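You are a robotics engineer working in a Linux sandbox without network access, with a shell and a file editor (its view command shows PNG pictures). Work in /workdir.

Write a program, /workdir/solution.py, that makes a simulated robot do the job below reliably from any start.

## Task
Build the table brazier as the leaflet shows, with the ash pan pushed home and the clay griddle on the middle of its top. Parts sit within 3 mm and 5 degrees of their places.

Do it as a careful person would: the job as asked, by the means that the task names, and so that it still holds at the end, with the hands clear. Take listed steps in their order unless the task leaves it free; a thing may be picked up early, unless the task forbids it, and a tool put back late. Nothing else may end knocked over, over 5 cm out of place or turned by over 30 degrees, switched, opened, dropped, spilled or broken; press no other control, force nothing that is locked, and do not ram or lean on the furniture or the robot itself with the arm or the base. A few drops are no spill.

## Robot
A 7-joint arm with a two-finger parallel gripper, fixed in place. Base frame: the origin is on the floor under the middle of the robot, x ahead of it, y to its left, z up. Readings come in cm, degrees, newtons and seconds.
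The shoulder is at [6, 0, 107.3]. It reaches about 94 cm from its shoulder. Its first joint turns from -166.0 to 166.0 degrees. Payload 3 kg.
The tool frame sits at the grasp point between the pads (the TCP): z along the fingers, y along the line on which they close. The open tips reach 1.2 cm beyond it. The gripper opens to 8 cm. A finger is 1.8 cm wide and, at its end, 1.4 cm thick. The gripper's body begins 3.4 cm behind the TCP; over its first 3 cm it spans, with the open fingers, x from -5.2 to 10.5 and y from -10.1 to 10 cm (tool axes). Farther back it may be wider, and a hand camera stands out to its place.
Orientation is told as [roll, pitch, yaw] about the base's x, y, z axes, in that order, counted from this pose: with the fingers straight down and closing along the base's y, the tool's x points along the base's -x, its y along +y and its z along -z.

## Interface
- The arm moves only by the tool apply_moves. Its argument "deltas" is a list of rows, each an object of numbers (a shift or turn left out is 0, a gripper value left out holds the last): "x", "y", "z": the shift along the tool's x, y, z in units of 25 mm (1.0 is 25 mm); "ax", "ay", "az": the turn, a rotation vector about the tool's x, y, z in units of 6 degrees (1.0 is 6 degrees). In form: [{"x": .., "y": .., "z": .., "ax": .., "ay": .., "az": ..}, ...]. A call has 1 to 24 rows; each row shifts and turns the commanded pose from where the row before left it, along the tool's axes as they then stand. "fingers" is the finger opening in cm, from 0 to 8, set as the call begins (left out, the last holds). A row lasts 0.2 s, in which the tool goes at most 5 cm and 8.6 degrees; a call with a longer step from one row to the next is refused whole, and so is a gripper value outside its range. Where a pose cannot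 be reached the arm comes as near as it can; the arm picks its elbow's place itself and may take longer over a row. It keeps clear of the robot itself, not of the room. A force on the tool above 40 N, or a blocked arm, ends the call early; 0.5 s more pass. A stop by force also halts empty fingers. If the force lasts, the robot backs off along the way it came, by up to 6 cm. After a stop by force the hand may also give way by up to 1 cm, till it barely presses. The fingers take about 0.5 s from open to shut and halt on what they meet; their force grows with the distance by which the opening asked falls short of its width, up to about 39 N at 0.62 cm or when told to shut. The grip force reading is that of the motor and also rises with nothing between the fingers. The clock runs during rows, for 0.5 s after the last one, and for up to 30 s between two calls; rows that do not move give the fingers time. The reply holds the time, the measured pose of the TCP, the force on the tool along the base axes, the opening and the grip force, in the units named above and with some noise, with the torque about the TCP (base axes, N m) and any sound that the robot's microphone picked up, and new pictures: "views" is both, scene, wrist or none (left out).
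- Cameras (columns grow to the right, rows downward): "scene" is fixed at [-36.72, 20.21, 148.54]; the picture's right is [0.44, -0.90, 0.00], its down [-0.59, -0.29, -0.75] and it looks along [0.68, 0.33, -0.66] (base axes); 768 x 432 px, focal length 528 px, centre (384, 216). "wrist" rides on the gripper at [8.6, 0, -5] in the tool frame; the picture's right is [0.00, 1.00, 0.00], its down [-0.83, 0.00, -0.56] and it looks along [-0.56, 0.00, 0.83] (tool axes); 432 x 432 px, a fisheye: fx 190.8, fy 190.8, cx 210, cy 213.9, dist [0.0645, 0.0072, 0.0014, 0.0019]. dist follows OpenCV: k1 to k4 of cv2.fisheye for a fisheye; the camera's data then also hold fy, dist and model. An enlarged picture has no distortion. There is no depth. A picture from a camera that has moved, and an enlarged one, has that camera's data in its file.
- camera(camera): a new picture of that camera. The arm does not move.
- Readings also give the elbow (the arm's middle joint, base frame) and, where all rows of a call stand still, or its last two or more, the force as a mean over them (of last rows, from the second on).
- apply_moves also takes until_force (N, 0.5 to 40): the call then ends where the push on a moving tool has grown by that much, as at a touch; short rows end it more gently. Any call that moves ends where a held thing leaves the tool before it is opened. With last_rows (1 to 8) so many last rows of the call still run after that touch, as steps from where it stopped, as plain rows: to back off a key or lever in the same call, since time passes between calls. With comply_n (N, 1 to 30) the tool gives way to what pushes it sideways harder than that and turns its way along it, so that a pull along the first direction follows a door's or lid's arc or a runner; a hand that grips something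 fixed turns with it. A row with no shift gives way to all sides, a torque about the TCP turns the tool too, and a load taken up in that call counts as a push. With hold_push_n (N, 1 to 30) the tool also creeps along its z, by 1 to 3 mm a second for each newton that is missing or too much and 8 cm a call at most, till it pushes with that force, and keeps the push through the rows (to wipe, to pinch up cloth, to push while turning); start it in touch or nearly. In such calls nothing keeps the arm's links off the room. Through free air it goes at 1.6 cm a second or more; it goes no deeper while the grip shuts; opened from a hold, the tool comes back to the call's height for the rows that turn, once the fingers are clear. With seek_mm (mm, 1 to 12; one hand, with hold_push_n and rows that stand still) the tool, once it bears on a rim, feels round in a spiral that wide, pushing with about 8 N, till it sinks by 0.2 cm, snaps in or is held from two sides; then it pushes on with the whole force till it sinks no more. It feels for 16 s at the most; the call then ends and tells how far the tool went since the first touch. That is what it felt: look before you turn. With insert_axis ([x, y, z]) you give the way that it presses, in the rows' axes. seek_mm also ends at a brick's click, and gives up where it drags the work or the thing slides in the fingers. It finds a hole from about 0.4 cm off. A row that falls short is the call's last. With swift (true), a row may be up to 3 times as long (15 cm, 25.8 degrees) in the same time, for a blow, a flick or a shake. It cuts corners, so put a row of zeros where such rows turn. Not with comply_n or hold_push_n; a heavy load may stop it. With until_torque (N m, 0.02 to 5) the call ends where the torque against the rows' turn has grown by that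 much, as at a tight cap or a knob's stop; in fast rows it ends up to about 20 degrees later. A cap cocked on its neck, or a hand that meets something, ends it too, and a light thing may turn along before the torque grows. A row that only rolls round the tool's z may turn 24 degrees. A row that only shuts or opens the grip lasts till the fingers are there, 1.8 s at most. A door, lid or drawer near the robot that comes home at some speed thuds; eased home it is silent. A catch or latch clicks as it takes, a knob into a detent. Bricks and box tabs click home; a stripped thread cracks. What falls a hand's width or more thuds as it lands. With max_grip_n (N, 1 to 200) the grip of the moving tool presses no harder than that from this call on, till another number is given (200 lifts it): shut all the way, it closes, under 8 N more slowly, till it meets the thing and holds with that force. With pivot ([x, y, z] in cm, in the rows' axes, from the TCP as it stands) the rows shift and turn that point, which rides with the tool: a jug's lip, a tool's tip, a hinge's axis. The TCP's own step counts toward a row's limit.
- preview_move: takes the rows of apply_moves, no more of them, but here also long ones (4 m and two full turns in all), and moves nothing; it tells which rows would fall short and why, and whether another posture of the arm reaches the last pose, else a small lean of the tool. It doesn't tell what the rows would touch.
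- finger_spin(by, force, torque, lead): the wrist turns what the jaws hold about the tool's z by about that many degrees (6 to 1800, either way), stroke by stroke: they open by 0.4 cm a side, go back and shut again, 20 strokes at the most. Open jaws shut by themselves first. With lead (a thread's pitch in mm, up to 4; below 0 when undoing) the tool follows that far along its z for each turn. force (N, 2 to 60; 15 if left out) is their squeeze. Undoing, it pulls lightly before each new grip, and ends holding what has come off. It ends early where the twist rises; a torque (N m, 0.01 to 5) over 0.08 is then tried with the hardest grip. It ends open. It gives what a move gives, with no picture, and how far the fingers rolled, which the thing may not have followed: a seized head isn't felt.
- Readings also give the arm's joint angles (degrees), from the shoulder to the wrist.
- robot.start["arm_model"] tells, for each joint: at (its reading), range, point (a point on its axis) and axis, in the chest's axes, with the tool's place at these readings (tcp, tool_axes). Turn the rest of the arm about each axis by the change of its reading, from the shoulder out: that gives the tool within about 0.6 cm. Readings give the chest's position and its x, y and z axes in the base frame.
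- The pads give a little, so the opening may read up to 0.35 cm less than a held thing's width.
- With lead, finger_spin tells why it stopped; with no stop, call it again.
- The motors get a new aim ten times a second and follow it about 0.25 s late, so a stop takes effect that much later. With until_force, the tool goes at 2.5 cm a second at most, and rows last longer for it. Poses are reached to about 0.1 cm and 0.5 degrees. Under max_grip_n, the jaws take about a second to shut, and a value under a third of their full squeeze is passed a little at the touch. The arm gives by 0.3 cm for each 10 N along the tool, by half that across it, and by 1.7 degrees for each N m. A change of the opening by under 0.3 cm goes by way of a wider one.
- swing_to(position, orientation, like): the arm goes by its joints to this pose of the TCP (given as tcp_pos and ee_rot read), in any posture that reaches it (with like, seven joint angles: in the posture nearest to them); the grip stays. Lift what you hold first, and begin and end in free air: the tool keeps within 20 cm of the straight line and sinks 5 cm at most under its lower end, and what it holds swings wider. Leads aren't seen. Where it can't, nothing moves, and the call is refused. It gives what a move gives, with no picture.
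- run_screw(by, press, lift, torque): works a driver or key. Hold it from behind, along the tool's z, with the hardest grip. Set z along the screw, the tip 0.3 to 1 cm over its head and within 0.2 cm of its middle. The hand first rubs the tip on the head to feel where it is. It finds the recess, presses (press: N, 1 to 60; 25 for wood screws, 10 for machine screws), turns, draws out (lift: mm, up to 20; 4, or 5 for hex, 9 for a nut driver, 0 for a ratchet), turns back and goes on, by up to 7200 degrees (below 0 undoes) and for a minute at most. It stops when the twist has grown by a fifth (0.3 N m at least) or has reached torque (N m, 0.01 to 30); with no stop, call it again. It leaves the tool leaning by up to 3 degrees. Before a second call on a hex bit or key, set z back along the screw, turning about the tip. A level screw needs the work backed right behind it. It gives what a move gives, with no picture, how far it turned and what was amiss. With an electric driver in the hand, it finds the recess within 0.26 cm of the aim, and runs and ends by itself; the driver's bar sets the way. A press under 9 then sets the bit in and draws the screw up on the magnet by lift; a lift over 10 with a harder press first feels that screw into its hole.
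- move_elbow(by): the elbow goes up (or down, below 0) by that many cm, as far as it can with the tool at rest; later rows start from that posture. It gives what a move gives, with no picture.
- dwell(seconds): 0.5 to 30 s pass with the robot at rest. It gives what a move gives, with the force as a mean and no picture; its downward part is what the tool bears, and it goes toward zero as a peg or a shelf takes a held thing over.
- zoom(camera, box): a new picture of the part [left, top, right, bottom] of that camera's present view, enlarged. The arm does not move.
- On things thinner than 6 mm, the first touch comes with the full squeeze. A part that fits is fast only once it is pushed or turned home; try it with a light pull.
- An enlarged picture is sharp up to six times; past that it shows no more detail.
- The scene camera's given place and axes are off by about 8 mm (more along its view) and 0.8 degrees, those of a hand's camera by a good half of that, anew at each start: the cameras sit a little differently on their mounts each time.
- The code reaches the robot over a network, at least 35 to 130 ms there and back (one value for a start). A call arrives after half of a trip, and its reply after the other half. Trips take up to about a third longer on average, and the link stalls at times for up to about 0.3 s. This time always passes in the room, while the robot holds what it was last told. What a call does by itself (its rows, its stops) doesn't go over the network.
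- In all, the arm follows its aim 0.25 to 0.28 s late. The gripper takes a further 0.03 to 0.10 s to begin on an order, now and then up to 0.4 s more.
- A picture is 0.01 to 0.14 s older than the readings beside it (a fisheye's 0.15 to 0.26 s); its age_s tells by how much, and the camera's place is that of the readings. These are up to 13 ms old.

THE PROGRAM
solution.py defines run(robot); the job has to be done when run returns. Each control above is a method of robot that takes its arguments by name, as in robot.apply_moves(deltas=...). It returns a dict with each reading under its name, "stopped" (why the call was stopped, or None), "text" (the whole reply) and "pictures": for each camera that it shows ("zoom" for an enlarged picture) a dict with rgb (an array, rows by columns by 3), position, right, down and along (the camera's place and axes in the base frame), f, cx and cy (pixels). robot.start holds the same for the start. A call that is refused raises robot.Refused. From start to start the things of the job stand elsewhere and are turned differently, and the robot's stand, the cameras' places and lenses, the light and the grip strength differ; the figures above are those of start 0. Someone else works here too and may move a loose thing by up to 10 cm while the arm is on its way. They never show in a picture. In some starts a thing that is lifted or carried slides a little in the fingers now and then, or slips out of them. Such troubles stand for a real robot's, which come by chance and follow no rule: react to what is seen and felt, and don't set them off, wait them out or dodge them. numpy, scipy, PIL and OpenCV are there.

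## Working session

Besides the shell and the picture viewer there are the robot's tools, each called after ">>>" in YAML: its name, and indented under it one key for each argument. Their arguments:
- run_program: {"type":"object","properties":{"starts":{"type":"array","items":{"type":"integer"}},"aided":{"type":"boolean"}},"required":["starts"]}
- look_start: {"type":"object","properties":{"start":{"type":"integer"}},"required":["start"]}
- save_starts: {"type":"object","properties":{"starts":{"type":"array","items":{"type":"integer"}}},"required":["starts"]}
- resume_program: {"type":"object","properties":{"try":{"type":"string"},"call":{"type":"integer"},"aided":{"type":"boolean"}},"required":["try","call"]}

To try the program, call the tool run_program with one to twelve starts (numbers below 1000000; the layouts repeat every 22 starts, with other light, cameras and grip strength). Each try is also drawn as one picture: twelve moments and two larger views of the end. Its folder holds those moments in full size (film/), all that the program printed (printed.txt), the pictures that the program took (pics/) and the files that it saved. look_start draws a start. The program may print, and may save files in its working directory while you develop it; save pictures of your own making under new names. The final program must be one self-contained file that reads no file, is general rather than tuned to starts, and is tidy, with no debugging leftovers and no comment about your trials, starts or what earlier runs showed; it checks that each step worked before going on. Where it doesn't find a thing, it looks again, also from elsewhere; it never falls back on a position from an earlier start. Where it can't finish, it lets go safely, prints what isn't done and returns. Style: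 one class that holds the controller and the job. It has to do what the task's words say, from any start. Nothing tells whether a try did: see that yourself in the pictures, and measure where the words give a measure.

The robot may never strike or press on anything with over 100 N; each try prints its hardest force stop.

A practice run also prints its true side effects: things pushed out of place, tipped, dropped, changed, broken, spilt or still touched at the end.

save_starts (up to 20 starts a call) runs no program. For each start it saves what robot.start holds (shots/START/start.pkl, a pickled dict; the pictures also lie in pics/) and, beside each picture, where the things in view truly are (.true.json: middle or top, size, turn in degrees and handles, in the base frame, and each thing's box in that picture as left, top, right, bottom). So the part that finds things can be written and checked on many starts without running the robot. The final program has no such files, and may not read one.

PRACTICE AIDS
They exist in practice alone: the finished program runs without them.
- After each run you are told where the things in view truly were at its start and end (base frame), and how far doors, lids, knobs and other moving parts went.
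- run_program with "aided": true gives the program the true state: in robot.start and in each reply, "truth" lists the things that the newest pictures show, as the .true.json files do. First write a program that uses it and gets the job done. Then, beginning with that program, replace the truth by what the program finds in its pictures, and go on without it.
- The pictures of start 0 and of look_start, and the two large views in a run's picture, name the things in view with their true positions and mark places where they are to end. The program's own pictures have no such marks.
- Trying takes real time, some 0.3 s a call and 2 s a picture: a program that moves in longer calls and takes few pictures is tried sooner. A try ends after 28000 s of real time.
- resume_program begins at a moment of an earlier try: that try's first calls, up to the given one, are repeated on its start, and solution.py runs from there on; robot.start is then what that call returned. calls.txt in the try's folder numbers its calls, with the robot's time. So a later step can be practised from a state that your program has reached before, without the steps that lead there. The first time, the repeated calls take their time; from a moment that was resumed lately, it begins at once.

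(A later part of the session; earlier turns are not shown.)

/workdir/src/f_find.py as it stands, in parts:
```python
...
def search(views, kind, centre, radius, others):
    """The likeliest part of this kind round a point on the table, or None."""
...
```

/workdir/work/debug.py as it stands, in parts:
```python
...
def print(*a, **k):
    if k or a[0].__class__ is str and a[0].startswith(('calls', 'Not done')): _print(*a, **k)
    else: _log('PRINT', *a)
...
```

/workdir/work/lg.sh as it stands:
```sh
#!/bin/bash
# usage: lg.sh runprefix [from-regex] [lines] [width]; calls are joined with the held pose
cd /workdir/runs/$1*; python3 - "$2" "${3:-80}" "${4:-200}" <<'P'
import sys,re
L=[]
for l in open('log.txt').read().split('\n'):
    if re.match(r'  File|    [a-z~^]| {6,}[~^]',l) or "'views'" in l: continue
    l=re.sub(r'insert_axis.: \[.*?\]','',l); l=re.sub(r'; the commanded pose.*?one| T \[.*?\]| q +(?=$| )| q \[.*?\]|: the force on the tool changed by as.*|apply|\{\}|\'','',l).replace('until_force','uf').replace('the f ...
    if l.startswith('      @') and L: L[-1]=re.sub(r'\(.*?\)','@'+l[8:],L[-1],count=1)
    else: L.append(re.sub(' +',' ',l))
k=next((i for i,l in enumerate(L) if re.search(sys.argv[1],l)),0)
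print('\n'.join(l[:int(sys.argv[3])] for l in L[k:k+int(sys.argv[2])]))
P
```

View /workdir/runs/046_start310/film.png

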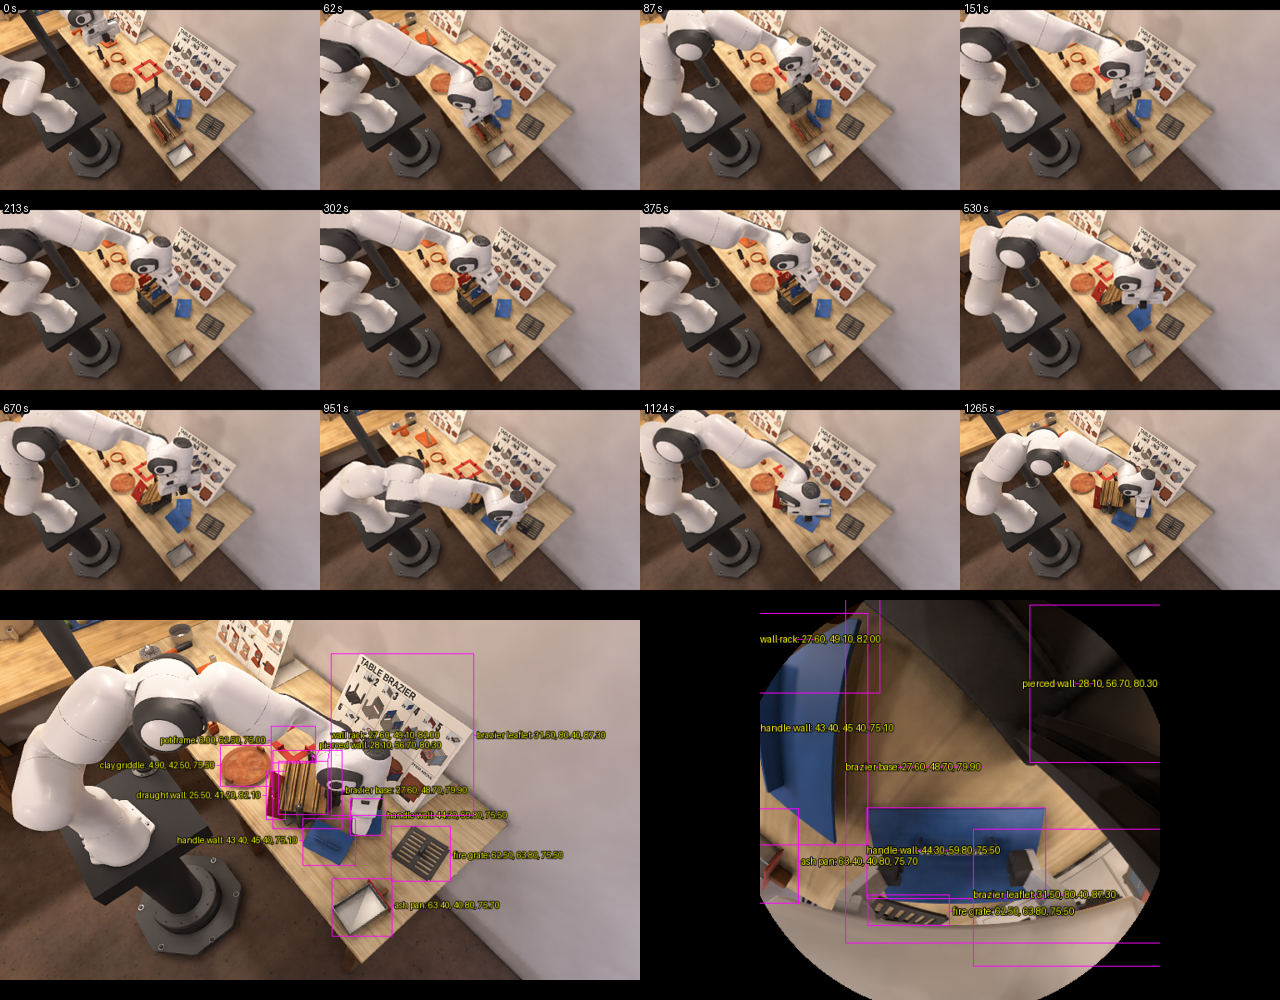

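```bash
cd /workdir/work; ./lg.sh 046_start310 'INSTALL handle' 75 230
```

```text
INSTALL handle wall call 48 cpu 49
ROUND call 48
 #49 t124.6 6 (16.49 -5.04 17.56 | 0.3 -19.8 49.0) F [1.2, -0.4, 0.7] w 1.52 0.1
REMEASURE handle wall True (19.33 -2.02 0.81 | 1.3 -0.0 -4.3) change (0.00 0.01 -0.00 | 0.2 -0.0 0.6) err [ 0.1 -0. -0. ] tilt 1/2 d011_re_handle_wall
REMEASURE handle wall True (19.41 11.45 2.53 | 104.1 -0.5 -51.9) change (0.18 0.22 0.14 | 0.1 0.0 0.3) err [ 0. -0.3 0.1] tilt 104/105 d012_re_handle_wall
TAKE handle wall (0.00 -0.00 8.30 | 0.0 -0.0 180.0) open 1.3 scoop 0 short 0.0
 #52 t132.3 18 {fingers: 1.3} (19.22 -2.17 15.16 | -1.5 0.1 175.9) F [0.5, -1.1, 0.1] w 1.3 0.1 
REMEASURE handle wall True (19.33 -1.99 0.81 | 1.6 -0.0 -4.4) change (0.00 0.03 -0.00 | 0.3 0.0 -0.1) err [ 0.2 -0. -0. ] tilt 2/2 d013_re_handle_wall
 #55 t135.5 3 {uf: 6} (19.22 -2.16 11.56 | -1.6 0.1 175.8) F [-0.3, 0.0, -0.1] w 1.3 0.1
 #56 t137.5 7 {uf: 5} (19.29 -2.19 9.23 | -1.6 0.2 175.8) F [0.2, -1.0, -0.5] w 1.3 0.1 
 #57 t139.1 4 {fingers: 0.0} (19.23 -2.17 9.23 | -1.6 0.1 175.7) F [0.32, -0.15, 0.11] w 0.24 26.6
 #58 t141.1 7 {uf: 15} (19.22 -2.21 12.23 | -1.6 0.2 175.8) F [0.4, -0.6, -0.5] w 0.01 20.5 
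RAISE in glide the handle wall slipped out of the fingers
PRINT the handle wall slipped out of the fingers
 #59 t143.3 5 {uf: 10, fingers: 1.51} (19.21 -2.28 16.25 | -1.6 0.2 175.8) F [-0.6, -0.9, -0.2] w 1.49 0.0
AGAIN call 59
 #60 t147.7 18 (22.02 1.29 23.14 | 0.3 20.2 48.8) F [-0.5, 0.1, 0.2] w 1.49 0.0 
 #62 t151.4 11 (15.59 -0.57 23.37 | 0.2 -4.9 -20.9) F [0.5, 0.7, -0.4] w 1.49 0.1 
 #64 t156.7 19 (21.12 -5.41 23.29 | -0.1 -4.8 119.2) F [0.2, -0.4, 0.7] w 1.49 0.1 
 BASE (-0.02 -0.05 -0.01 | 0.0 -0.0 -0.1) 0.68/1534
REMEASURE draught wall True (18.48 -12.96 0.82 | 0.2 0.0 175.9) change (0.01 -0.12 0.00 | 0.1 -0.0 0.3) err [ 0.1 -0.1 -0. ] tilt 0/0 d014_re_draught_wall
REMEASURE handle wall True (19.37 11.75 2.39 | 104.5 -0.8 -51.8) change (-0.20 -0.17 -0.06 | 0.4 0.0 0.3) err [-0. -0. -0.1] tilt 105/105 d015_re_handle_wall
REMEASURE rack True (18.92 -6.99 0.02 | 0.0 0.0 -4.1) change (0.02 -0.06 -0.00 | 0.0 -0.0 0.6) err [ 0.1 -0.2 -0. ] tilt 0/0 d016_re_rack
REMEASURE grate True (33.93 13.24 0.01 | 0.0 -0.0 102.2) change (0.04 0.00 -0.00 | 0.0 -0.0 0.0) err [-0. -0.1 -0.1] tilt 0/0 d017_re_grate
REMEASURE ash pan True (35.35 -5.16 0.01 | -0.0 -0.0 172.4) change (0.02 0.02 -0.00 | -0.0 -0.0 -0.2) err [-0.1 -0.1 -0. ] tilt 0/0 d018_re_ash_pan
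FOUND handle wall 0.82 (19.45 -1.83 0.88 | 4.0 0.1 -4.3) fallen True placed False err [ 0. -0. 0.] tilt 4/3 d019_again
ROUND call 65
 #66 t171.2 11 (16.59 -5.13 17.74 | 0.5 -19.9 48.5) F [0.2, -0.2, 0.9] w 1.49 0.1 
 #69 t174.7 9 (20.75 -5.93 17.80 | -0.5 -20.3 109.3) F [-0.3, 0.6, 0.3] w 1.49 0.1 
REMEASURE handle wall True (19.45 -1.89 0.84 | 3.4 0.0 -4.0) change (0.01 -0.06 -0.03 | -0.7 -0.1 0.4) err [ 0. -0. -0.] tilt 3/3 d020_re_handle_wall
REMEASURE handle wall True (19.39 11.70 2.48 | 104.5 -0.3 -51.7) change (0.06 0.09 -0.01 | -0.0 0.0 -0.5) err [ 0. -0.1 -0. ] tilt 105/105 d021_re_handle_wall
TAKE handle wall (0.00 -0.00 8.30 | 0.0 -0.0 180.0) open 3 scoop 15 short 0.0
 #72 t188.0 11 {fingers: 3.0} (19.44 -1.13 14.86 | 12.0 -0.3 175.9) F [-0.4, -0.3, 0.1] w 3.0 0.0 
REMEASURE handle wall True (19.45 -1.89 0.83 | 3.2 -0.0 -4.1) change (0.00 -0.00 -0.02 | -0.1 -0.1 -0.1) err [ 0. -0. -0.] tilt 3/3 d022_re_handle_wall
 #75 t191.3 3 {uf: 6} (19.40 -1.07 11.53 | 11.6 -0.0 176.4) F [-0.8, -0.1, -0.3] w 3.0 0.2
 #76 t193.3 7 {uf: 5} (19.41 -1.48 8.98 | 11.6 -0.0 176.4) F [-0.5, -0.3, 0.6] w 3.0 0.1 
 #77 t195.2 6 {uf: 10} (19.48 -0.22 8.91 | 11.6 -0.0 175.9) F [-0.5, -0.2, 0.7] w 3.0 0.1
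 #78 t196.0 1 {fingers: 1.8} (19.50 -0.24 8.92 | 11.3 -0.2 175.8) F [-0.21, -1.15, 0.41] w 2.17 13.0
 #79 t196.8 1 {fingers: 0.6} (19.54 -0.29 9.21 | 11.2 0.1 175.8) F [-0.41, -1.86, 3.81] w 0.79 5.8
 #80 t198.2 4 {fingers: 0.0} (19.56 -0.18 9.27 | 10.8 0.1 175.8) F [-0.39, -1.69, 7.29] w 0.23 25.7
 #81 t200.0 6 {uf: 15} @(19.37 -1.78 3.45 | -11.6 -0.1 -4.3) F [-0.3, 0.6, -5.9] w 0.23 25.8
SIGHT handle wall base (0.00 -0.00 0.00 | 0.0 0.0 -0.0) item (19.34 -1.73 3.47 | -11.5 -0.5 -4.1) from grip (-0.17 -0.04 0.28 | 0.1 0.3 -0.1) [0.63/189] err [-0. -0.1 -0.3] tilt 11/11 d023_sight_handle_wall
 #83 t207.6 22 (6.63 -0.10 21.13 | 0.2 0.1 90.5) F [0.9, 1.5, 2.8] w 0.23 25.7 
 BASE (-0.01 0.01 -0.00 | -0.0 -0.0 0.0) 0.27/1102
SIGHT handle wall base (-0.01 0.01 -0.00 | -0.0 -0.0 0.0) item (6.75 -0.21 12.83 | 0.1 0.4 -89.5) from grip (0.08 -0.04 -0.04 | 0.2 -0.5 -0.1) [0.73/190, 0.76/190, 0.43/102] err [ 0.1 -0.1 0.1] tilt 0/0 d024_sight_handle_wall
 #87 t220.3 4 {uf: 6} @(6.70 -0.27 12.76 | -0.1 0.4 -89.5) F [-0.9, -0.5, -3.9] w 0.23 25.9 STOP 2
 #88 t221.4 4 {uf: 6} @(6.70 -0.26 12.76 | -0.2 0.4 -89.6) F [-0.3, 0.0, -4.2] w 0.23 25.7 STOP 2
 #89 t222.5 4 {uf: 6} @(6.77 -0.31 12.80 | -0.0 -0.0 -89.5) F [-1.3, -0.8, -4.4] w 0.23 25.9 STOP 3
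 #90 t223.6 4 {uf: 6} @(6.74 -0.23 12.78 | 0.1 0.3 -90.0) F [-0.7, 0.3, -4.7] w 0.23 26.5 STOP 2
 #91 t224.7 4 {uf: 6} @(6.76 -0.26 12.78 | 0.1 0.3 -90.0) F [0.1, -0.2, -3.4] w 0.23 26.1 STOP 2
 #92 t225.8 4 {uf: 6} @(6.78 -0.26 12.80 | 0.1 0.3 -90.0) F [-0.1, -0.3, -6.4] w 0.23 26.4 STOP 2
 #93 t226.8 4 {uf: 6} @(6.75 -0.23 12.78 | 0.1 0.3 -90.0) F [-0.1, -0.9, -3.0] w 0.23 25.8 STOP 3
 #94 t228.2 24 {uf: 3} @(6.71 -0.31 12.79 | 0.1 0.3 -90.0) F [0.7, 0.4, -5.3] w 0.23 25.8 STOP 4
 #95 t229.4 3 {hold_push_n: 2, } (6.49 -0.19 21.06 | 0.1 0.2 89.4) F [-0.3, -0.5, -3.9] w 0.23 25.6
 #96 t230.6 3 {hold_push_n: 2, } (6.36 -0.20 21.06 | 0.1 0.2 89.4) F [0.3, 1.0, -5.1] w 0.23 26.4
 #97 t231.8 3 {hold_push_n: 2, } (6.25 -0.22 21.06 | 0.1 0.2 89.4) F [-0.1, 0.4, -3.1] w 0.23 26.2
 #98 t233.0 3 {hold_push_n: 2, } (6.16 -0.20 21.07 | 0.0 0.2 89.4) F [2.9, 1.5, -3.7] w 0.23 26.1
SWEEP False (6.31 -0.29 12.79 | 0.3 0.3 -90.5)
 #99 t233.8 1 @(6.27 -0.26 13.55 | 0.3 0.2 -90.5) F [0.7, -0.1, -4.5] w 0.23 25.5
 BASE (0.03 -0.00 0.00 | -0.0 -0.0 -0.2) 0.28/1080
SIGHT handle wall base (0.03 -0.00 0.00 | -0.0 -0.0 -0.2) item (6.24 -0.18 13.43 | 0.3 -0.2 -90.3) from grip (-0.02 -0.04 0.09 | 0.3 -0.1 -0.1) [0.71/192, 0.74/192, 0.42/101] err [ 0.1 -0.1 -0.1] tilt 0/0 d025_sight_handle_wall
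 #103 t246.1 6 {uf: 6} @(6.35 -0.22 12.80 | 0.1 -0.1 -90.3) F [0.1, 0.0, -4.3] w 0.23 26.0 STOP 4
 #104 t247.1 4 {uf: 6} @(6.37 -0.20 12.80 | 0.1 -0.2 -90.3) F [-0.2, 0.3, -5.1] w 0.23 26.8 STOP 2
 #105 t248.2 4 {uf: 6} @(6.40 -0.18 12.78 | 0.1 -0.2 -90.3) F [0.4, -0.2, -4.7] w 0.23 25.6 STOP 2
 #106 t249.2 4 {uf: 6} @(6.41 -0.19 12.83 | 0.1 -0.2 -90.3) F [-0.1, -0.4, -3.8] w 0.23 26.4 STOP 2
 #107 t250.3 4 {uf: 6} @(6.41 -0.22 12.81 | 0.1 -0.3 -90.3) F [0.1, -0.1, -6.3] w 0.23 25.8 STOP 2
 #108 t251.3 4 {uf: 6} @(6.41 -0.18 12.81 | 0.1 -0.2 -90.3) F [-0.4, 0.5, -5.4] w 0.23 26.3 STOP 2
 #109 t252.3 4 {uf: 6} @(6.42 -0.18 12.81 | 0.1 -0.2 -90.3) F [-0.1, -0.9, -5.4] w 0.23 25.6 STOP 2
 #110 t253.5 24 {uf: 3} @(6.36 -0.13 12.81 | -0.0 -0.1 -90.2) F [-1.1, -1.1, -5.5] w 0.23 25.7 STOP 3
 #111 t254.7 3 {hold_push_n: 2, } (6.20 -0.11 21.20 | 0.3 0.2 89.8) F [0.7, -0.2, -3.6] w 0.23 26.5
 #112 t255.9 3 {hold_push_n: 2, } (6.15 -0.11 21.21 | 0.1 0.1 89.8) F [2.4, 0.9, -4.7] w 0.23 26.4
 #113 t257.1 3 {hold_push_n: 2, } (6.09 -0.09 21.22 | 0.0 -0.0 89.8) F [5.2, -0.4, -3.7] w 0.23 26.2
 #114 t258.4 3 {hold_push_n: 2, } (5.97 -0.14 21.26 | -0.2 -0.2 89.8) F [5.2, 1.1, -2.2] w 0.23 26.2
SWEEP False (6.11 -0.12 12.85 | 0.5 0.3 -90.1)
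 #115 t259.2 1 @(5.96 -0.12 13.52 | 0.4 0.1 -90.1) F [1.6, -0.1, -4.8] w 0.26 26.1
```

```bash
cd /workdir/work; ./lg.sh 046_start400 'INSTALL handle wall call 90' 62 210
```

```text
INSTALL handle wall call 90 cpu 59
ROUND call 90
 #91 t210.9 6 (6.88 13.07 14.53 | -0.0 -5.1 -23.5) F [0.0, -0.3, 0.0] w 6.87 0.1
REMEASURE handle wall True (8.54 8.44 2.38 | 104.7 0.1 -168.1) change (-0.08 -0.06 -0.06 | -1.1 0.3 -0.1) err [ 0. 0.1 -0.1] tilt 105/105 d018_re_handle_wall
TAKE handle wall (-0.00 1.81 7.16 | -0.0 60.0 90.0) open 6.800000000000001 scoop 54 short 0.0
 #94 t222.7 24 {fingers: 6.8} (7.04 13.63 16.05 | -3.4 -0.5 159.4) F [0.7, -0.5, -1.4] w 6.87 0.2 
 #95 t227.0 18 {fingers: 6.8} (7.25 14.60 8.47 | 0.2 9.3 -78.0) F [1.0, -0.1, 0.4] w 6.87 0.1 
REMEASURE handle wall True (8.52 8.44 2.41 | 104.5 0.0 -168.2) change (0.02 0.03 0.00 | -0.2 0.0 0.1) err [-0. 0.1 -0.1] tilt 105/105 d019_re_handle_wall
 #98 t230.1 3 {uf: 6} (7.30 14.70 5.03 | 0.2 9.3 -78.1) F [1.0, 1.0, 1.1] w 6.87 0.0
 #99 t232.1 7 {uf: 5} (7.24 14.71 2.57 | 0.2 9.3 -78.0) F [0.2, -0.8, 0.7] w 6.87 0.0 
 #100 t233.8 4 {fingers: 0.0} (7.25 14.71 2.58 | 0.2 9.4 -78.0) F [0.1, 0.1, 0.31] w 5.23 22.1
 #101 t238.4 20 {uf: 15} (6.84 16.86 8.20 | 0.1 29.8 -78.1) F [0.5, 0.1, -2.9] w 5.17 21.1 
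 #102 t240.3 6 {uf: 15} @(7.17 14.90 3.99 | 29.7 -0.1 -168.3) F [-0.5, -1.2, -2.1] w 5.17 20.8
SIGHT handle wall base (0.00 0.00 0.00 | 0.0 0.0 0.0) item (6.92 16.11 3.47 | 19.0 -0.4 -168.0) from grip (-0.28 0.05 0.17 | 0.4 10.8 0.1) [0.96/199] err [-0. 0.1 0.1] tilt 19/19 d020_sight_handle_wall
 #104 t246.4 24 (-3.86 8.60 22.85 | 8.6 9.3 -118.7) F [-1.1, -0.1, 0.8] w 0.0 16.2 STOP 16: the held thing left the tool 
RAISE in travel the handle wall slipped out of the fingers
PRINT the handle wall slipped out of the fingers
 #105 t248.7 5 {uf: 10, fingers: 1.5} (-3.69 8.61 26.80 | 8.6 9.3 -118.7) F [0.0, 0.3, -0.5] w 1.49 0.0
AGAIN call 105
 #106 t253.9 22 (-2.79 11.74 23.35 | -0.1 20.1 75.5) F [0.1, 1.1, 0.6] w 1.49 0.0 
 #108 t257.7 11 (-7.50 7.59 23.22 | 0.2 -4.8 5.5) F [-0.1, 0.1, -0.6] w 1.49 0.0 
 #110 t263.1 19 (-0.51 5.49 23.24 | 0.1 -5.0 145.6) F [0.2, 0.1, -0.5] w 1.49 0.0 
 BASE (-0.02 -0.06 -0.04 | 0.0 -0.0 -0.1) 0.83/2208
REMEASURE pot frame True (-22.45 11.93 0.03 | -0.0 0.0 0.2) change (-0.03 0.07 -0.01 | -0.0 -0.0 0.1) err [ 0. -0. -0.] tilt 0/0 d021_re_pot_frame
REMEASURE griddle True (-20.38 -6.52 0.03 | 0.0 -0.0 -159.9) change (-0.03 0.00 -0.00 | -0.0 0.0 -0.3) err [ 0. -0. -0.1] tilt 0/0 d022_re_griddle
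FOUND handle wall 0.81 (9.52 16.47 0.09 | -75.2 0.9 117.5) fallen True placed False err [-0. 0. -0.1] tilt 75/76 d023_again
ROUND call 111
 #112 t282.8 22 (4.78 14.82 14.22 | -0.0 -5.2 -20.8) F [-0.2, 0.0, 0.5] w 1.49 0.1 
 #115 t288.0 17 (5.42 16.80 13.94 | 0.1 10.0 98.8) F [-0.1, 0.0, -0.2] w 1.49 0.1 
REMEASURE handle wall True (9.52 16.51 0.18 | -75.6 0.5 117.4) change (0.04 -0.09 0.01 | -0.4 -0.0 -0.3) err [-0. 0. -0.] tilt 76/76 d024_re_handle_wall
SLIDE handle wall (5.65 12.86 3.00 | -0.0 -20.0 -135.0) [ 7.7 -2.1 0. ] 
 #118 t305.4 19 {fingers: 0.0} (5.59 12.86 9.08 | -0.0 -20.1 -134.9) F [-0.7, 0.2, 0.3] w 0.0 17.6 
REMEASURE handle wall True (9.52 16.51 0.19 | -75.7 0.6 117.4) change (0.00 -0.01 0.00 | -0.1 0.0 0.0) err [-0. 0. -0.] tilt 76/76 d025_re_handle_wall
 #121 t309.6 7 {uf: 5} (5.70 12.90 3.64 | -0.0 -20.1 -135.0) F [0.2, 0.4, 0.9] w 0.0 17.4 
 #122 t312.1 24 {uf: 4} (5.70 12.90 3.03 | -0.1 -20.0 -135.0) F [0.2, 0.3, 1.8] w 0.0 17.1 STOP 10
 #123 t313.4 3 {hold_push_n: 7, } (5.71 12.90 2.99 | -0.3 -19.9 -134.9) F [-1.29, 0.21, 5.34] w 0.0 17.5
 #124 t318.2 21 {hold_push_n: 7, } (13.43 10.88 2.96 | -0.4 -19.9 -134.8) F [-2.4, 1.3, 7.1] w 0.0 17.3 
 #125 t320.4 5 {uf: 10} (13.54 10.81 6.69 | -0.0 -20.0 -135.0) F [-1.0, 0.1, -0.2] w 0.0 16.8
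ROUND call 125
 #126 t326.5 24 (12.98 12.26 14.19 | -3.0 6.2 54.5) F [0.4, -0.2, 0.4] w 0.0 17.4 
 #127 t329.4 11 (12.43 12.76 14.24 | 0.2 -5.0 -28.0) F [0.5, -0.3, 0.8] w 0.0 18.2 
 #130 t333.8 13 (12.92 11.58 14.26 | 0.0 -4.9 62.0) F [0.6, 0.4, 0.2] w 0.0 17.4 
REMEASURE handle wall True (17.75 14.04 0.11 | -75.3 0.0 97.9) change (-0.64 0.02 -0.26 | -0.4 18.7 -5.5) err [-0. 0.1 -0.1] tilt 75/76 d026_re_handle_wall
TAKE handle wall (2.40 0.00 8.30 | 0.0 -0.0 0.0) open 8 scoop 60 short 0.0
 #133 t345.3 6 {fingers: 8.0} (11.67 15.63 9.30 | -15.3 0.3 97.9) F [-0.2, -0.6, -0.1] w 8.01 0.1
REMEASURE handle wall True (17.75 14.04 0.12 | -75.3 0.0 97.9) change (0.00 -0.00 0.00 | -0.0 -0.0 -0.0) err [-0. 0.1 -0.1] tilt 75/76 d027_re_handle_wall
 #136 t348.6 3 {uf: 6} (11.47 15.55 5.98 | -15.1 -0.2 97.8) F [0.8, -0.3, -0.5] w 8.01 0.0
 #137 t350.6 7 {uf: 5} (12.01 15.83 3.49 | -15.0 -0.2 97.8) F [-0.2, 0.8, -0.4] w 8.01 0.0 
 #138 t355.4 21 {uf: 10} (15.26 16.11 8.14 | -15.7 0.0 97.8) F [0.9, 0.1, 0.0] w 8.01 0.1 
 #139 t356.5 1 {fingers: 6.8} (15.26 16.10 8.13 | -15.8 0.0 97.8) F [0.11, -0.04, 0.31] w 6.79 0.1
 #140 t357.5 1 {fingers: 5.6} (15.26 16.10 8.13 | -15.8 0.0 97.8) F [0.04, -0.07, 0.0] w 5.6 0.2
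 #141 t358.3 1 {fingers: 4.4} (15.26 16.10 8.13 | -15.8 0.0 97.8) F [-0.09, -0.09, 0.05] w 4.4 0.0
 #142 t359.3 1 {fingers: 3.2} (15.26 16.10 8.13 | -15.8 0.0 97.8) F [0.04, 0.0, 0.07] w 3.21 0.1
 #143 t360.4 1 {fingers: 2.0} (15.26 16.10 8.13 | -15.8 0.0 97.8) F [0.0, -0.28, 0.37] w 1.99 0.1
 #144 t361.4 1 {fingers: 0.8} (15.26 16.10 8.13 | -15.8 0.0 97.8) F [-0.05, 0.03, 0.39] w 0.8 0.1
 #145 t362.8 4 {fingers: 0.0} (15.26 16.10 8.13 | -15.8 0.0 97.8) F [0.04, -0.09, 0.16] w 0.0 17.3
RAISE in take the fingers did not get the handle wall
PRINT the fingers did not get the handle wall
 #146 t365.1 5 {uf: 10, fingers: 1.5} (15.37 16.10 12.02 | -15.8 0.0 97.8) F [-0.2, -0.2, -0.5] w 1.51 0.1
AGAIN call 146
 #147 t367.2 7 (15.37 17.06 23.08 | 0.2 19.9 62.5) F [0.0, -0.8, -0.2] w 1.51 0.1 
 #149 t371.0 11 (9.65 14.04 23.59 | 0.1 -4.9 -7.9) F [0.1, 0.0, 0.1] w 1.51 0.1 
```

```bash
cd /workdir/work; ./lg.sh 046_start408 'INSTALL handle wall call 76' 70 210 | grep -v "REMEASURE [^h]" | tail -52
```

```text
REMEASURE handle wall True (20.27 4.26 2.40 | 104.4 0.2 -170.1) change (0.02 -0.01 0.02 | -0.2 0.0 -0.0) err [-0. 0. -0.] tilt 104/105 d014_re_handle_wall
 #94 t185.1 3 {uf: 6} (19.12 10.38 5.14 | 0.4 17.2 -80.1) F [-0.1, 0.9, 0.6] w 6.77 0.0
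 #95 t187.1 7 {uf: 5} (19.21 10.41 2.55 | 0.4 17.2 -80.1) F [-0.1, 0.8, 0.3] w 6.77 0.1 
 #96 t188.7 4 {fingers: 0.0} (19.21 10.42 2.55 | 0.4 17.2 -80.1) F [0.07, -0.04, 0.17] w 5.16 24.0
 #97 t192.5 16 {uf: 15} (19.11 10.16 7.30 | 0.1 30.2 -79.7) F [1.0, -0.1, -2.6] w 5.18 23.7 
 #98 t194.3 6 {uf: 15} @(19.52 8.36 3.10 | 29.5 0.1 -169.8) F [0.3, 0.3, -2.2] w 5.18 22.9
SIGHT handle wall base (0.00 0.00 0.00 | 0.0 0.0 0.0) item (19.55 8.11 3.13 | 32.0 -0.0 -169.6) from grip (0.06 -0.01 0.03 | 0.1 -2.2 -0.1) [0.86/153] err [-0. 0.1 0. ] tilt 32/32 d015_sight_handle_wall
 #100 t201.2 24 (4.34 8.24 22.72 | 6.0 3.6 7.9) F [-0.3, 0.4, 0.1] w 0.0 18.8 STOP 22: the held thing left the tool heard: thud
RAISE in travel the handle wall slipped out of the fingers
PRINT the handle wall slipped out of the fingers
 #101 t203.4 6 {uf: 10, fingers: 1.5} (4.48 8.29 26.73 | 6.2 3.8 7.9) F [-0.9, 0.0, -0.4] w 1.52 0.0
AGAIN call 101
 #102 t205.9 9 (7.26 12.44 23.32 | -0.2 19.7 66.9) F [0.8, -1.1, 0.1] w 1.52 0.1 
 #104 t209.6 11 (1.61 8.82 23.28 | -0.2 -4.9 -3.2) F [-0.1, -0.1, 1.1] w 1.52 0.1 
 #106 t214.9 19 (8.57 5.95 23.32 | 0.0 -4.9 136.6) F [-0.4, 0.4, -0.2] w 1.52 0.1 
 BASE (0.07 0.01 -0.01 | 0.0 0.0 -0.3) 0.82/2179
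FOUND handle wall 0.77 (10.87 14.71 0.03 | -74.9 -0.1 78.3) fallen True placed False err [0. 0.1 0. ] tilt 75/76 d017_again
ROUND call 107
 #108 t242.9 21 (5.72 15.89 14.11 | -0.0 -5.1 -21.2) F [0.3, 0.0, 0.3] w 1.52 0.0 
 #111 t248.8 17 (6.12 17.88 13.92 | -0.1 9.8 98.6) F [0.5, -0.3, 0.7] w 1.52 0.1 
REMEASURE handle wall True (10.88 14.73 0.11 | -75.2 0.0 78.2) change (0.02 -0.08 0.02 | -0.3 0.1 0.1) err [0. 0.1 0.1] tilt 75/76 d018_re_handle_wall
SLIDE handle wall (5.62 17.08 3.05 | 15.0 0.0 105.0) [ 9.7 -2.6 -0. ] 
 #114 t262.1 4 {fingers: 0.0} (5.58 17.08 9.14 | 15.1 0.1 105.3) F [0.2, 0.7, -0.2] w 0.02 18.9
REMEASURE handle wall True (10.87 14.73 0.11 | -75.1 -0.1 78.3) change (-0.00 -0.00 0.01 | 0.1 -0.1 -0.1) err [0. 0.1 0.1] tilt 75/76 d019_re_handle_wall
 #117 t266.1 7 {uf: 5} (5.58 17.08 3.52 | 15.1 0.0 105.1) F [0.4, 0.9, -0.4] w 0.02 18.5 
 #118 t268.3 24 {uf: 4} (5.58 17.10 3.09 | 15.0 0.0 105.1) F [-0.2, -0.9, 0.4] w 0.02 18.9 STOP 8
 #119 t269.5 3 {hold_push_n: 7, } (5.58 17.12 3.05 | 15.0 -0.2 105.2) F [-1.73, -2.38, 6.26] w 0.02 18.8
 #120 t274.9 24 {hold_push_n: 7, } (14.47 14.75 2.89 | 15.0 -0.1 105.2) F [-2.6, 0.3, 6.7] w 0.02 18.8 
 #121 t275.9 2 {hold_push_n: 7, } (15.22 14.56 2.91 | 15.0 -0.2 105.1) F [-2.2, 0.1, 6.6] w 0.02 19.1
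 #122 t278.1 5 {uf: 10} (15.22 14.48 6.67 | 15.0 0.0 105.1) F [-0.3, 0.3, 0.2] w 0.02 18.9
ROUND call 122
 #123 t283.2 19 (15.31 13.52 14.15 | 0.2 -5.1 -30.0) F [0.1, 0.1, 0.1] w 0.02 19.1 
 #126 t287.5 13 (14.03 9.25 13.49 | -0.2 -19.9 60.1) F [-0.9, -0.2, 0.5] w 0.02 18.8 
REMEASURE handle wall True (19.08 11.25 0.12 | -75.1 -0.1 63.2) change (-1.21 0.30 1.17 | -0.5 14.6 -4.0) err [ 0. 0.1 -0. ] tilt 75/76 d020_re_handle_wall
TAKE handle wall (-2.40 -0.00 8.30 | 0.0 -0.0 180.0) open 8 scoop 45 short 0.0
 #129 t302.0 24 {fingers: 8.0} (11.68 12.11 13.44 | 28.9 2.5 -120.5) F [0.1, 0.0, 0.2] w 7.98 0.0 
 #130 t303.0 2 {fingers: 8.0} (11.77 12.23 9.81 | 30.3 0.2 -116.7) F [0.1, 0.2, 0.3] w 7.98 0.0
REMEASURE handle wall True (19.08 11.25 0.08 | -74.9 -0.1 63.1) change (-0.01 0.04 -0.01 | 0.2 0.1 -0.0) err [ 0. 0.1 -0. ] tilt 75/76 d021_re_handle_wall
 #133 t306.2 3 {uf: 6} (11.72 12.18 6.38 | 30.1 -0.2 -117.2) F [0.9, 0.5, -0.1] w 7.98 0.0
 #134 t308.0 6 {uf: 5} (12.82 11.59 4.36 | 30.1 -0.3 -117.2) F [0.0, -0.2, -0.4] w 7.98 0.1
 #135 t311.2 13 {uf: 10} (14.32 10.92 7.29 | 29.7 0.3 -116.6) F [-0.8, -0.6, 0.2] w 7.98 0.0 
 #136 t312.2 1 {fingers: 6.8} (14.32 10.92 7.29 | 29.7 0.3 -116.7) F [-0.11, -0.23, 0.04] w 6.76 0.1
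 #137 t313.2 1 {fingers: 5.6} (14.32 10.92 7.29 | 29.7 0.3 -116.7) F [-0.18, 0.15, 0.03] w 5.57 0.1
 #138 t314.2 1 {fingers: 4.4} (14.32 10.92 7.29 | 29.7 0.3 -116.7) F [-0.02, -0.01, -0.02] w 4.36 0.1
 #139 t315.2 1 {fingers: 3.2} (14.32 10.92 7.29 | 29.7 0.3 -116.7) F [-0.02, -0.16, 0.1] w 3.2 0.1
 #140 t316.2 1 {fingers: 2.0} (14.32 10.92 7.29 | 29.7 0.3 -116.7) F [-0.27, 0.09, -0.21] w 1.98 0.1
 #141 t317.2 1 {fingers: 0.8} (14.32 10.92 7.29 | 29.7 0.3 -116.7) F [-0.17, 0.33, 0.0] w 0.76 0.1
 #142 t318.8 4 {fingers: 0.0} (14.32 10.92 7.29 | 29.7 0.3 -116.7) F [-0.2, -0.14, 0.05] w 0.01 18.7
RAISE in take the fingers did not get the handle wall
PRINT the fingers did not get the handle wall
 #143 t321.2 5 {uf: 10, fingers: 1.51} (14.31 10.86 11.32 | 29.7 0.4 -116.7) F [-0.3, -0.2, 0.6] w 1.5 0.1
AGAIN call 143
```

```bash
cd /workdir/work; W=1500 ./dr.sh 046_start400 046_start408 046_start404; grep -h "TAKE handle.*scoop [1-9]" /workdir/runs/0[34]*/log.txt | grep -v "open 6.8" | awk '{print $(NF-4),$(NF-2)}' | sort | uniq -c
```

```text
== 046_start400 Not done: handle wall, draught
A81 F0.83(6.5 -0.1 1.7|0 -0 -90)p | hand T92(-0.0 1.8 7.2|-0 60 90)sc54 s <104 travel  slipped out of fingers> A105 F0.81(9.5 16.5 0.1|-75 1 118)f slide[ 7.7 -2.1 0. ] T131(2.4 0.0 8.3|0 -0 0)sc60 <145 take fingers did not get > A146 F0.85(18.3 14.0 -0.0|-75 0 97)f T157(-2.3 0.0 8.6|0 25 0)sc60 <171 take fingers did not get > A172 F0.85(18.7 14.2 -0.0|-75 0 98)f T183(2.4 0.0 8.3|0 -0 0)sc60 <197 take fingers did not get > A198 F0.85(19.2 14.1 0.0|-75 0 96)f T209(-0.0 0.0 8.3|0 -0 0)sc60 <223 take fingers did not get > A224 F0.85(19.8 14.2 -0.0|-75 0 97)f T235(2.4 0.0 8.3|0 -0 0)sc45 <249 take fingers did not get > A250 F0.84(20.6 14.1 -0.0|-75 0 95)f T261(-0.0 0.0 8.3|0 -0 0)sc45 <275 take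 fingers did not get > A276 F0.84(21.3 14.1 -0.0|-75 -0 95)f T285(-0.0 0.0 8.3|0 -0 0)sc60 <299 take fingers did not get > A300 F0.85(21.9 14.2 -0.0|-75 -0 95)f T309(-0.0 0.0 8.3|0 -0 0)sc45 <323 take fingers did not get > A324 F0.85(22.7 14.3 -0.0|-75 -0 95)f T333(-0.0 0.0 8.3|0 -0 0)sc60 <347 take fingers did not get > A348 lost F0.86(23.3 14.4 -0.0|-75 0 95)f slide[ 2. -0. -0.] T371(2.4 0.0 8.3|0 -0 0)sc60 <385 take fingers did not get > A386 lost F0.86(25.6 14.4 -0.0|-75 0 94)f T395(-0.0 0.0 8.3|0 -0 0)sc45 <409 take fingers did not get >
== 046_start408 Not done: handle wall, draught
<100 travel  slipped out of fingers> A101 F0.77(10.9 14.7 0.0|-75 -0 78)f slide[ 9.7 -2.6 -0. ] T127(-2.4 -0.0 8.3|0 -0 180)sc45 <142 take fingers did not get > A143 F0.85(19.9 11.0 -0.0|-75 -0 66)f T154(0.0 -0.0 8.3|0 -0 180)sc60 <169 take fingers did not get > A170 F0.84(20.3 10.8 0.0|-74 0 65)f T181(-2.4 -0.0 8.3|0 -0 180)sc60 <196 take fingers did not get > A197 F0.84(20.8 10.7 -0.0|-74 0 66)f T208(-0.0 0.0 8.3|0 -0 0)sc60 <222 take fingers did not get > A223 F0.85(21.3 10.5 -0.0|-75 -0 66)f T234(0.0 -0.0 8.3|0 -0 180)sc60 <249 take fingers did not get > A250 F0.85(21.8 10.2 -0.0|-74 0 66)f T262(-0.0 0.0 8.3|0 -0 0)sc60 <276 take fingers did not get > A277 F0.86(22.4 10.0 -0.0|-74 0 67)f T288(2.4 0.0 8.3|0 -0 0)sc60 <302 take fingers did not get > A303 F0.85(22.8 9.7 -0.0|-74 0 65)f T314(-0.0 0.0 8.3|0 -0 0)sc60 <328 take fingers did not get > A329 F0.86(23.3 9.4 -0.0|-74 0 66)f T340(2.4 0.0 8.3|0 -0 0)sc60 <354 take fingers did not get > A355 F0.83(23.8 9.0 -0.0|-74 -0 64)f T366(-0.0 0.0 8.3|0 -0 0)sc60 <380 take fingers did not get > A381 F0.84(24.3 8.8 -0.0|-74 0 64)f T392(2.4 0.0 8.3|0 -0 0)sc60 <406 take fingers did not get >
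== 046_start404 Not done: handle wall, handle 
<94 take  slipped out of fingers> A95 lost F0.79(29.2 8.3 1.5|90 -0 -96) slide[-4. 0. 0.] lost T115(-0.0 1.7 7.1|-0 60 90)sc46 <124 take  slipped out of fingers> A125 lost F0.80(9.5 11.6 1.4|89 1 101) slide[ 3.9 -1.  0. ] slide[-4. 0. 0.] lost T154(-0.0 1.7 7.1|-0 60 90)sc46 <163 take  slipped out of fingers> A164 lost F0.79(11.2 11.9 1.4|89 1 102) slide[-3.9 -1.  0. ] lost T182(-0.0 1.7 7.1|-0 60 90)sc46 <191 take  slipped out of fingers> A192 lost F0.79(9.5 11.8 1.4|89 1 103) slide[ 4. 0. -0.] slide[-2.8 -2.8 0. ] lost T223(-0.0 1.7 7.1|-0 60 90)sc46 <232 take  slipped out of fingers>
      2 3 15
      7 8 45
     24 8 60
```

```bash
cd /workdir/work; cat src/../../src/e_arm.py 2>/dev/null | head -5; cat /workdir/src/e_arm.py | sed -n 1,111p; cat xdrop2.py
```

```text
# ---------------------------------------------------------------- arm and hand

DOWN = turn(Y, 180)                            # the tool with its fingers straight down
TIP = 1.15                                     # how far the finger tips reach beyond the TCP
CAMERA_MOUNT = shift(8.62, 0, -5.04) @ turn(Y, -34.27) @ turn(Z, 90)
HAND = np.array([[(-2.3, -10.2, -6), (2.3, 10.2, -3.4)], [(-3.1, -10.2, -10.5), (3.1, 10.2, -6)],
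                 [(-5.3, -1.8, -8.8), (-2, 1.8, -3.9)], [(6.9, -1.4, -9), (10.6, 1.4, -4.6)],
                 [(3, -0.7, -10.2), (7, 0.7, -6.5)], [(-4.5, -9.5, -15), (4.5, 10.2, -10.5)]])


def hand_boxes(opening):
    """The hand's body and fingers in the tool frame."""
    finger = np.array([[(-0.9, 0, -0.6), (0.9, 1.4, TIP)], [(-1, 0.4, -1.4), (1, 1.9, -0.6)],
                       [(-1.05, 0.4, -3.4), (1.05, 2.5, -1.4)]]) + opening / 2 * Y
    return np.concatenate([HAND, finger, np.sort(finger * (1, -1, 1), axis=1)])


def blocks_at(pose, boxes):
    """Boxes as rows of centre, three axes and half sizes."""
    rows = np.empty((len(boxes), 5, 3))
    rows[:, 0], rows[:, 1:4], rows[:, 4] = carry(pose, boxes.mean(1)), pose[:3, :3].T, np.ptp(boxes, axis=1) / 2
    return rows


def clearance(these, those):
    """The least gap between two sets of blocks, below zero if they overlap (separating axes)."""
    radius = np.linalg.norm(these[:, None, 4], axis=2) + np.linalg.norm(those[:, 4], axis=1)
    i, j = np.nonzero(np.linalg.norm(these[:, None, 0] - those[:, 0], axis=2) < radius + 4)
    if not len(i):
        return 4.0
    a, b = these[i], those[j]
    mixed = np.cross(a[:, 1:4, None], b[:, None, 1:4]).reshape(-1, 9, 3)
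    axes = np.concatenate([a[:, 1:4], b[:, 1:4], unit(mixed + 1e-7 * a[:, 1:2])], 1)
    width = sum(np.abs(axes @ c[:, 1:4].transpose(0, 2, 1)) @ c[:, 4, :, None] for c in (a, b))
    apart = np.abs(axes @ (a[:, 0] - b[:, 0])[:, :, None]) - width
    return min(4.0, float(apart.max(1).min()))


def lowest(blocks):
    return float(np.min(blocks[:, 0, 2] - np.sum(np.abs(blocks[:, 1:4, 2]) * blocks[:, 4], 1)))


def arm_from(start):
    """The arm's joints in the robot's frame, from the readings at the start."""
    model, chest = start["arm_model"], np.array(start["chest position"])
    tool = shift(*(chest + model["tcp"]))
    tool[:3, :3] = Rotation.from_matrix(np.transpose(model["tool_axes"])).as_matrix()
    return Record(at=np.radians(model["at"]), limits=np.radians(model["range"]).T, tool=tool,
                  points=chest + model["point"], axes=unit(np.array(model["axis"])))


def forward(arm, joints):
    """For rows of joint angles (radians): tool poses, and each joint's point and axis."""
    frame = np.tile(np.eye(4), (len(joints), 1, 1))
    points, axes = np.empty((2, len(joints), 7, 3))
    for n, (point, axis) in enumerate(zip(arm.points, arm.axes)):
        points[:, n], axes[:, n] = frame[:, :3, :3] @ point + frame[:, :3, 3], frame[:, :3, :3] @ axis
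        angle = (joints[:, n] - arm.at[n])[:, None, None]
        skew = np.cross(np.eye(3), axis)
        step = np.tile(np.eye(4), (len(joints), 1, 1))
        step[:, :3, :3] += np.sin(angle) * skew + (1 - np.cos(angle)) * (skew @ skew)
        step[:, :3, 3] = point - step[:, :3, :3] @ point
        frame = frame @ step
    return frame @ arm.tool, points, axes


def postures(arm, poses, seeds=None):
    """Joint angles with the elbow up for these tool poses, and for each the room left (degrees).

    The room is the least distance of a joint from its end or of the elbow from straight;
    it is below zero where the pose is out of reach.
    """
    poses = np.reshape(poses, (-1, 4, 4))
    low, high = arm.limits.copy()
    low[3], low[5] = np.radians(27), np.radians(-20)
    if seeds is None:
        bearing = heading((poses[:, :3, 3] - 12 * poses[:, :3, 2] - arm.points[0]).T)
        level = Rotation.from_matrix(poses[:, :3, :3] @ DOWN[:3, :3]).as_quat()
        yaw = 2 * np.degrees(np.arctan2(level[:, 2], level[:, 3]))
        seeds = np.tile([0.0, 25, 0, 100, 0, 60, 0], (len(poses), 1))
        seeds[:, 0], seeds[:, 6] = bearing, wrap(bearing - yaw + 45) - 45
        seeds = np.radians(seeds)
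    joints = np.array(np.broadcast_to(seeds, (len(poses), 7)))
    for sweep in range(40):
        reached, points, axes = forward(arm, joints)
        twist = Rotation.from_matrix(poses[:, :3, :3] @ reached[:, :3, :3].transpose(0, 2, 1)).as_rotvec()
        error = np.c_[poses[:, :3, 3] - reached[:, :3, 3], 30 * twist]
        jacobian = np.concatenate([np.cross(axes, reached[:, None, :3, 3] - points), 30 * axes], 2)
        wish = 0.3 * (np.exp(-5 * (joints - low)) - np.exp(-5 * (high - joints)))
        wish[:, 2] -= 0.3 * joints[:, 2]
        wish *= sweep < 30
        square = jacobian.transpose(0, 2, 1) @ jacobian + np.eye(6) * (8 if sweep < 12 else 0.5)
        rest = error[..., None] - jacobian.transpose(0, 2, 1) @ wish[..., None]
        step = wish + (jacobian @ np.linalg.solve(square, rest))[..., 0]
        step /= np.maximum(1, np.abs(step).max(1, keepdims=True) / 0.35)
        joints = np.clip(joints + step, low, high)
    room = np.degrees(np.minimum(joints - low, high - joints).min(1))
    return joints, np.where(np.linalg.norm(error, axis=1) < 0.05, room, -1.0)


def wrist_blocks(arm, joints):
    """Blocks round the forearm and the wrist."""
    _, (points,), (axes,) = forward(arm, joints[None])
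    offset = unit(points[6] - points[5] - axes[6] * np.dot(points[6] - points[5], axes[6]))
    return np.array([[points[5] + 4.2 * offset, offset, axes[5], axes[6], (9.4, 5.5, 6)],
                     [points[5] - 14 * axes[4], axes[4], axes[5], np.cross(axes[4], axes[5]), (18, 10, 5)]])


def outward(arm, pose):
    """The level direction from the shoulder to a pose."""
    return unit((pose[:3, 3] - arm.points[0]) * (1, 1, 0))
class _Stop(BaseException): pass
def EXPERIMENT(b):
    rng = np.random.default_rng(int(abs(hash(tuple(np.round(b.reply['ft_force'] + b.reply['tcp_pos'], 2)))) % 2 ** 31))
    step = rng.choice(len(DROP_P), p=DROP_P); send = b.send; state = []
    def dropping(poses, **options):
        it = b.held
        if it and not state and len(b.done) == step and len(poses) > 6 and options.get('until_force') in (None, 5) and gap(poses[-1], b.tool())[0] > 8:
            k = int(rng.integers(1, min(8, len(poses) - 2))) if rng.random() < 0.6 else int(rng.integers(1, len(poses) - 1))
            send(poses[:k]); _log('DROP', it.kind, k, 'of', len(poses), _rel(it.pose)); state.append(1); b.held = None
            send(poses[k:k + 2], fingers=it.grip.width + (0.5 if it.grip.width < 1 else 0.9)); b.dropped = it
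            raise RuntimeError('forced drop')
        return send(poses, **options)
    b.send = dropping
    install = b.install
    def inst(*a):
        r = install(*a)
        if len(b.done) > step and state: _print('recovered', STEPS[step][0], step); raise _Stop
        return r
    b.install = inst
    try: b.build()
    except _Stop: pass
DROP_P = (0.35, 0.15, 0.25, 0.25)
```

```bash
cd /workdir/work; cat > sc.py <<'P'
import glob,re,collections
S=collections.defaultdict(list)
for f in sorted(glob.glob('/workdir/runs/*/log.txt')):
    L=open(f).read().split('\n'); last=''
    for i,l in enumerate(L):
        if l.startswith('REMEASURE'): last=l
        if l.startswith('TAKE') and 'wall' in l and 'scoop' in l and 'open 6.8' not in l and 'open 1.3' not in l:
            re_=next((x for x in L[i+1:i+14] if x.startswith('REMEASURE')),last)
            m=re.search(r'\((.*?) \| (.*?)\)',re_); p=[float(x) for x in m[1].split()]; r=[float(x) for x in m[2].split()]
            res='?'
            for x in L[i+1:i+60]:
                if x.startswith('RAISE'): res='-' if 'did not get' in x else 'x'; break
                if x.startswith('SIGHT'): res='+'; break
            S[l.split()[1],l.split('scoop ')[1].split()[0],l.split('open ')[1].split()[0][:3]].append('%s%s(y%.0f z%.1f r%.0f)'%(res,f.split('/')[3][:3],p[1],p[2],r[0]))
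for k,v in sorted(S.items()): print(k,len(v),' '.join(v[:9]))
P
python3 sc.py; ls /workdir/runs | wc -l; df -h /workdir | tail -1
```

```text
('draught', '0', '7.4') 1 +037(y-10 z2.5 r-90)
('draught', '60', '8') 10 -037(y-5 z2.4 r-90) -037(y-6 z2.4 r-90) -037(y-6 z2.5 r90) -037(y-5 z2.4 r-90) -037(y-5 z2.4 r90) -037(y-6 z2.5 r90) -037(y-6 z2.5 r90) -037(y-6 z2.5 r90) -037(y-7 z2.5 r90)
('handle', '15', '3') 2 +037(y-3 z1.9 r15) +046(y-2 z0.8 r3)
('handle', '45', '8') 7 -046(y-3 z0.2 r-66) -046(y-4 z0.2 r-70) -046(y14 z0.1 r-75) -046(y14 z0.1 r-75) -046(y14 z0.1 r-75) -046(y14 z0.2 r-75) -046(y11 z0.1 r-75)
('handle', '60', '8') 24 -046(y-2 z0.1 r-64) -046(y-3 z0.2 r-68) x046(y-4 z0.2 r-70) -046(y-5 z0.2 r-75) -046(y-6 z0.2 r-76) -046(y-6 z0.1 r-75) -046(y-8 z0.2 r-76) -046(y14 z0.1 r-75) -046(y14 z0.1 r-75)
('pierced', '0', '2.6') 5 +036(y-8 z2.1 r48) x036(y-11 z1.5 r-20) -037(y-11 z2.0 r25) -037(y-12 z2.0 r25) -037(y-12 z2.0 r24)
('pierced', '30', '8') 1 -037(y-13 z2.0 r24)
137
/dev/vda        252G   12G   70G  15% /
```

```bash
cd /workdir/work; cat > sl.py <<'P'
import glob,re,collections,sys
S=collections.defaultdict(list)
for f in sorted(glob.glob('/workdir/runs/*/log.txt')):
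    name=f.split('/')[3]
    if name[:3]<sys.argv[1]: continue
    L=open(f).read().split('\n')
    if any(l.startswith('DROP') for l in L): continue
    for i,l in enumerate(L):
        if l.startswith('TAKE'):
            kind=l.split()[1]+('H' if 'open 6.8' in l else '')
            res='ok';g=0;t0=None
            for x in L[i+1:]:
                if x.startswith(('TAKE','ROUND','INSTALL')): break
                m=re.search(r'#(\d+) t([\d.]+).* w ([\d.]+) ([\d.]+)',x)
                if m and "'fingers': 0.0" in x and not t0: t0=float(m[2]); g=float(m[4])
                if m: t=float(m[2]); lastx=x
                if x.startswith('RAISE'):
                    res='%s(%s,%.0fN,%.0fs,z%s)'%(name[:3]+'_'+name[9:],x.split()[2],g,t-t0,re.search(r'\(\S+ \S+ (\S+)',lastx)[1][:4]) if 'slipped' in x else 'other'
                    break
            S[kind].append(res)
for k,v in S.items(): print(k,len(v),'other',v.count('other'),' '.join(x for x in v if x not in('ok','other')))
P
python3 sl.py 030
```

```text
draught 44 other 1 030_1(travel,27N,4s,z19.0)
pierced 68 other 11 033_5(glide,39N,2s,z12.3) 036_12(travel,40N,6s,z21.9) 046_310(glide,27N,18s,z13.4)
handle 96 other 36 033_13(glide,36N,2s,z12.1) 033_15(travel,20N,6s,z13.6) 034_102(travel,41N,9s,z14.6) 046_310(glide,27N,2s,z12.2)
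ash 114 other 70 038_310(travel,26N,6s,z18.6) 041_403(glide,31N,2s,z4.85)
grate 34 other 0 
pot 38 other 3 035_113(glide,37N,2s,z4.62)
griddle 39 other 2 035_113(travel,37N,6s,z16.9) 038_309(travel,36N,5s,z17.0) 041_405(glide,28N,2s,z5.65)
handleH 77 other 3 038_301(glide,21N,2s,z6.20) 038_301(glide,21N,2s,z6.28) 041_400(glide,22N,4s,z8.51) 041_400(travel,22N,8s,z23.2) 041_400(glide,22N,3s,z8.34) 041_404(glide,24N,2s,z6.16) 041_404(travel,24N,13s,z20.9) 041_411(enter,27N,22s,z18.4) 043_301(glide,21N,16s,z7.15) 043_301(glide,21N,4s,z6.66) 046_400(travel,22N,13s,z22.8) 046_404(take,24N,3s,z7.12) 046_404(take,24N,3s,z7.33) 046_404(take,24N,4s,z8.31) 046_404(take,24N,4s,z7.92) 046_404(take,24N,3s,z7.20) 046_408(travel,24N,12s,z22.7)
```

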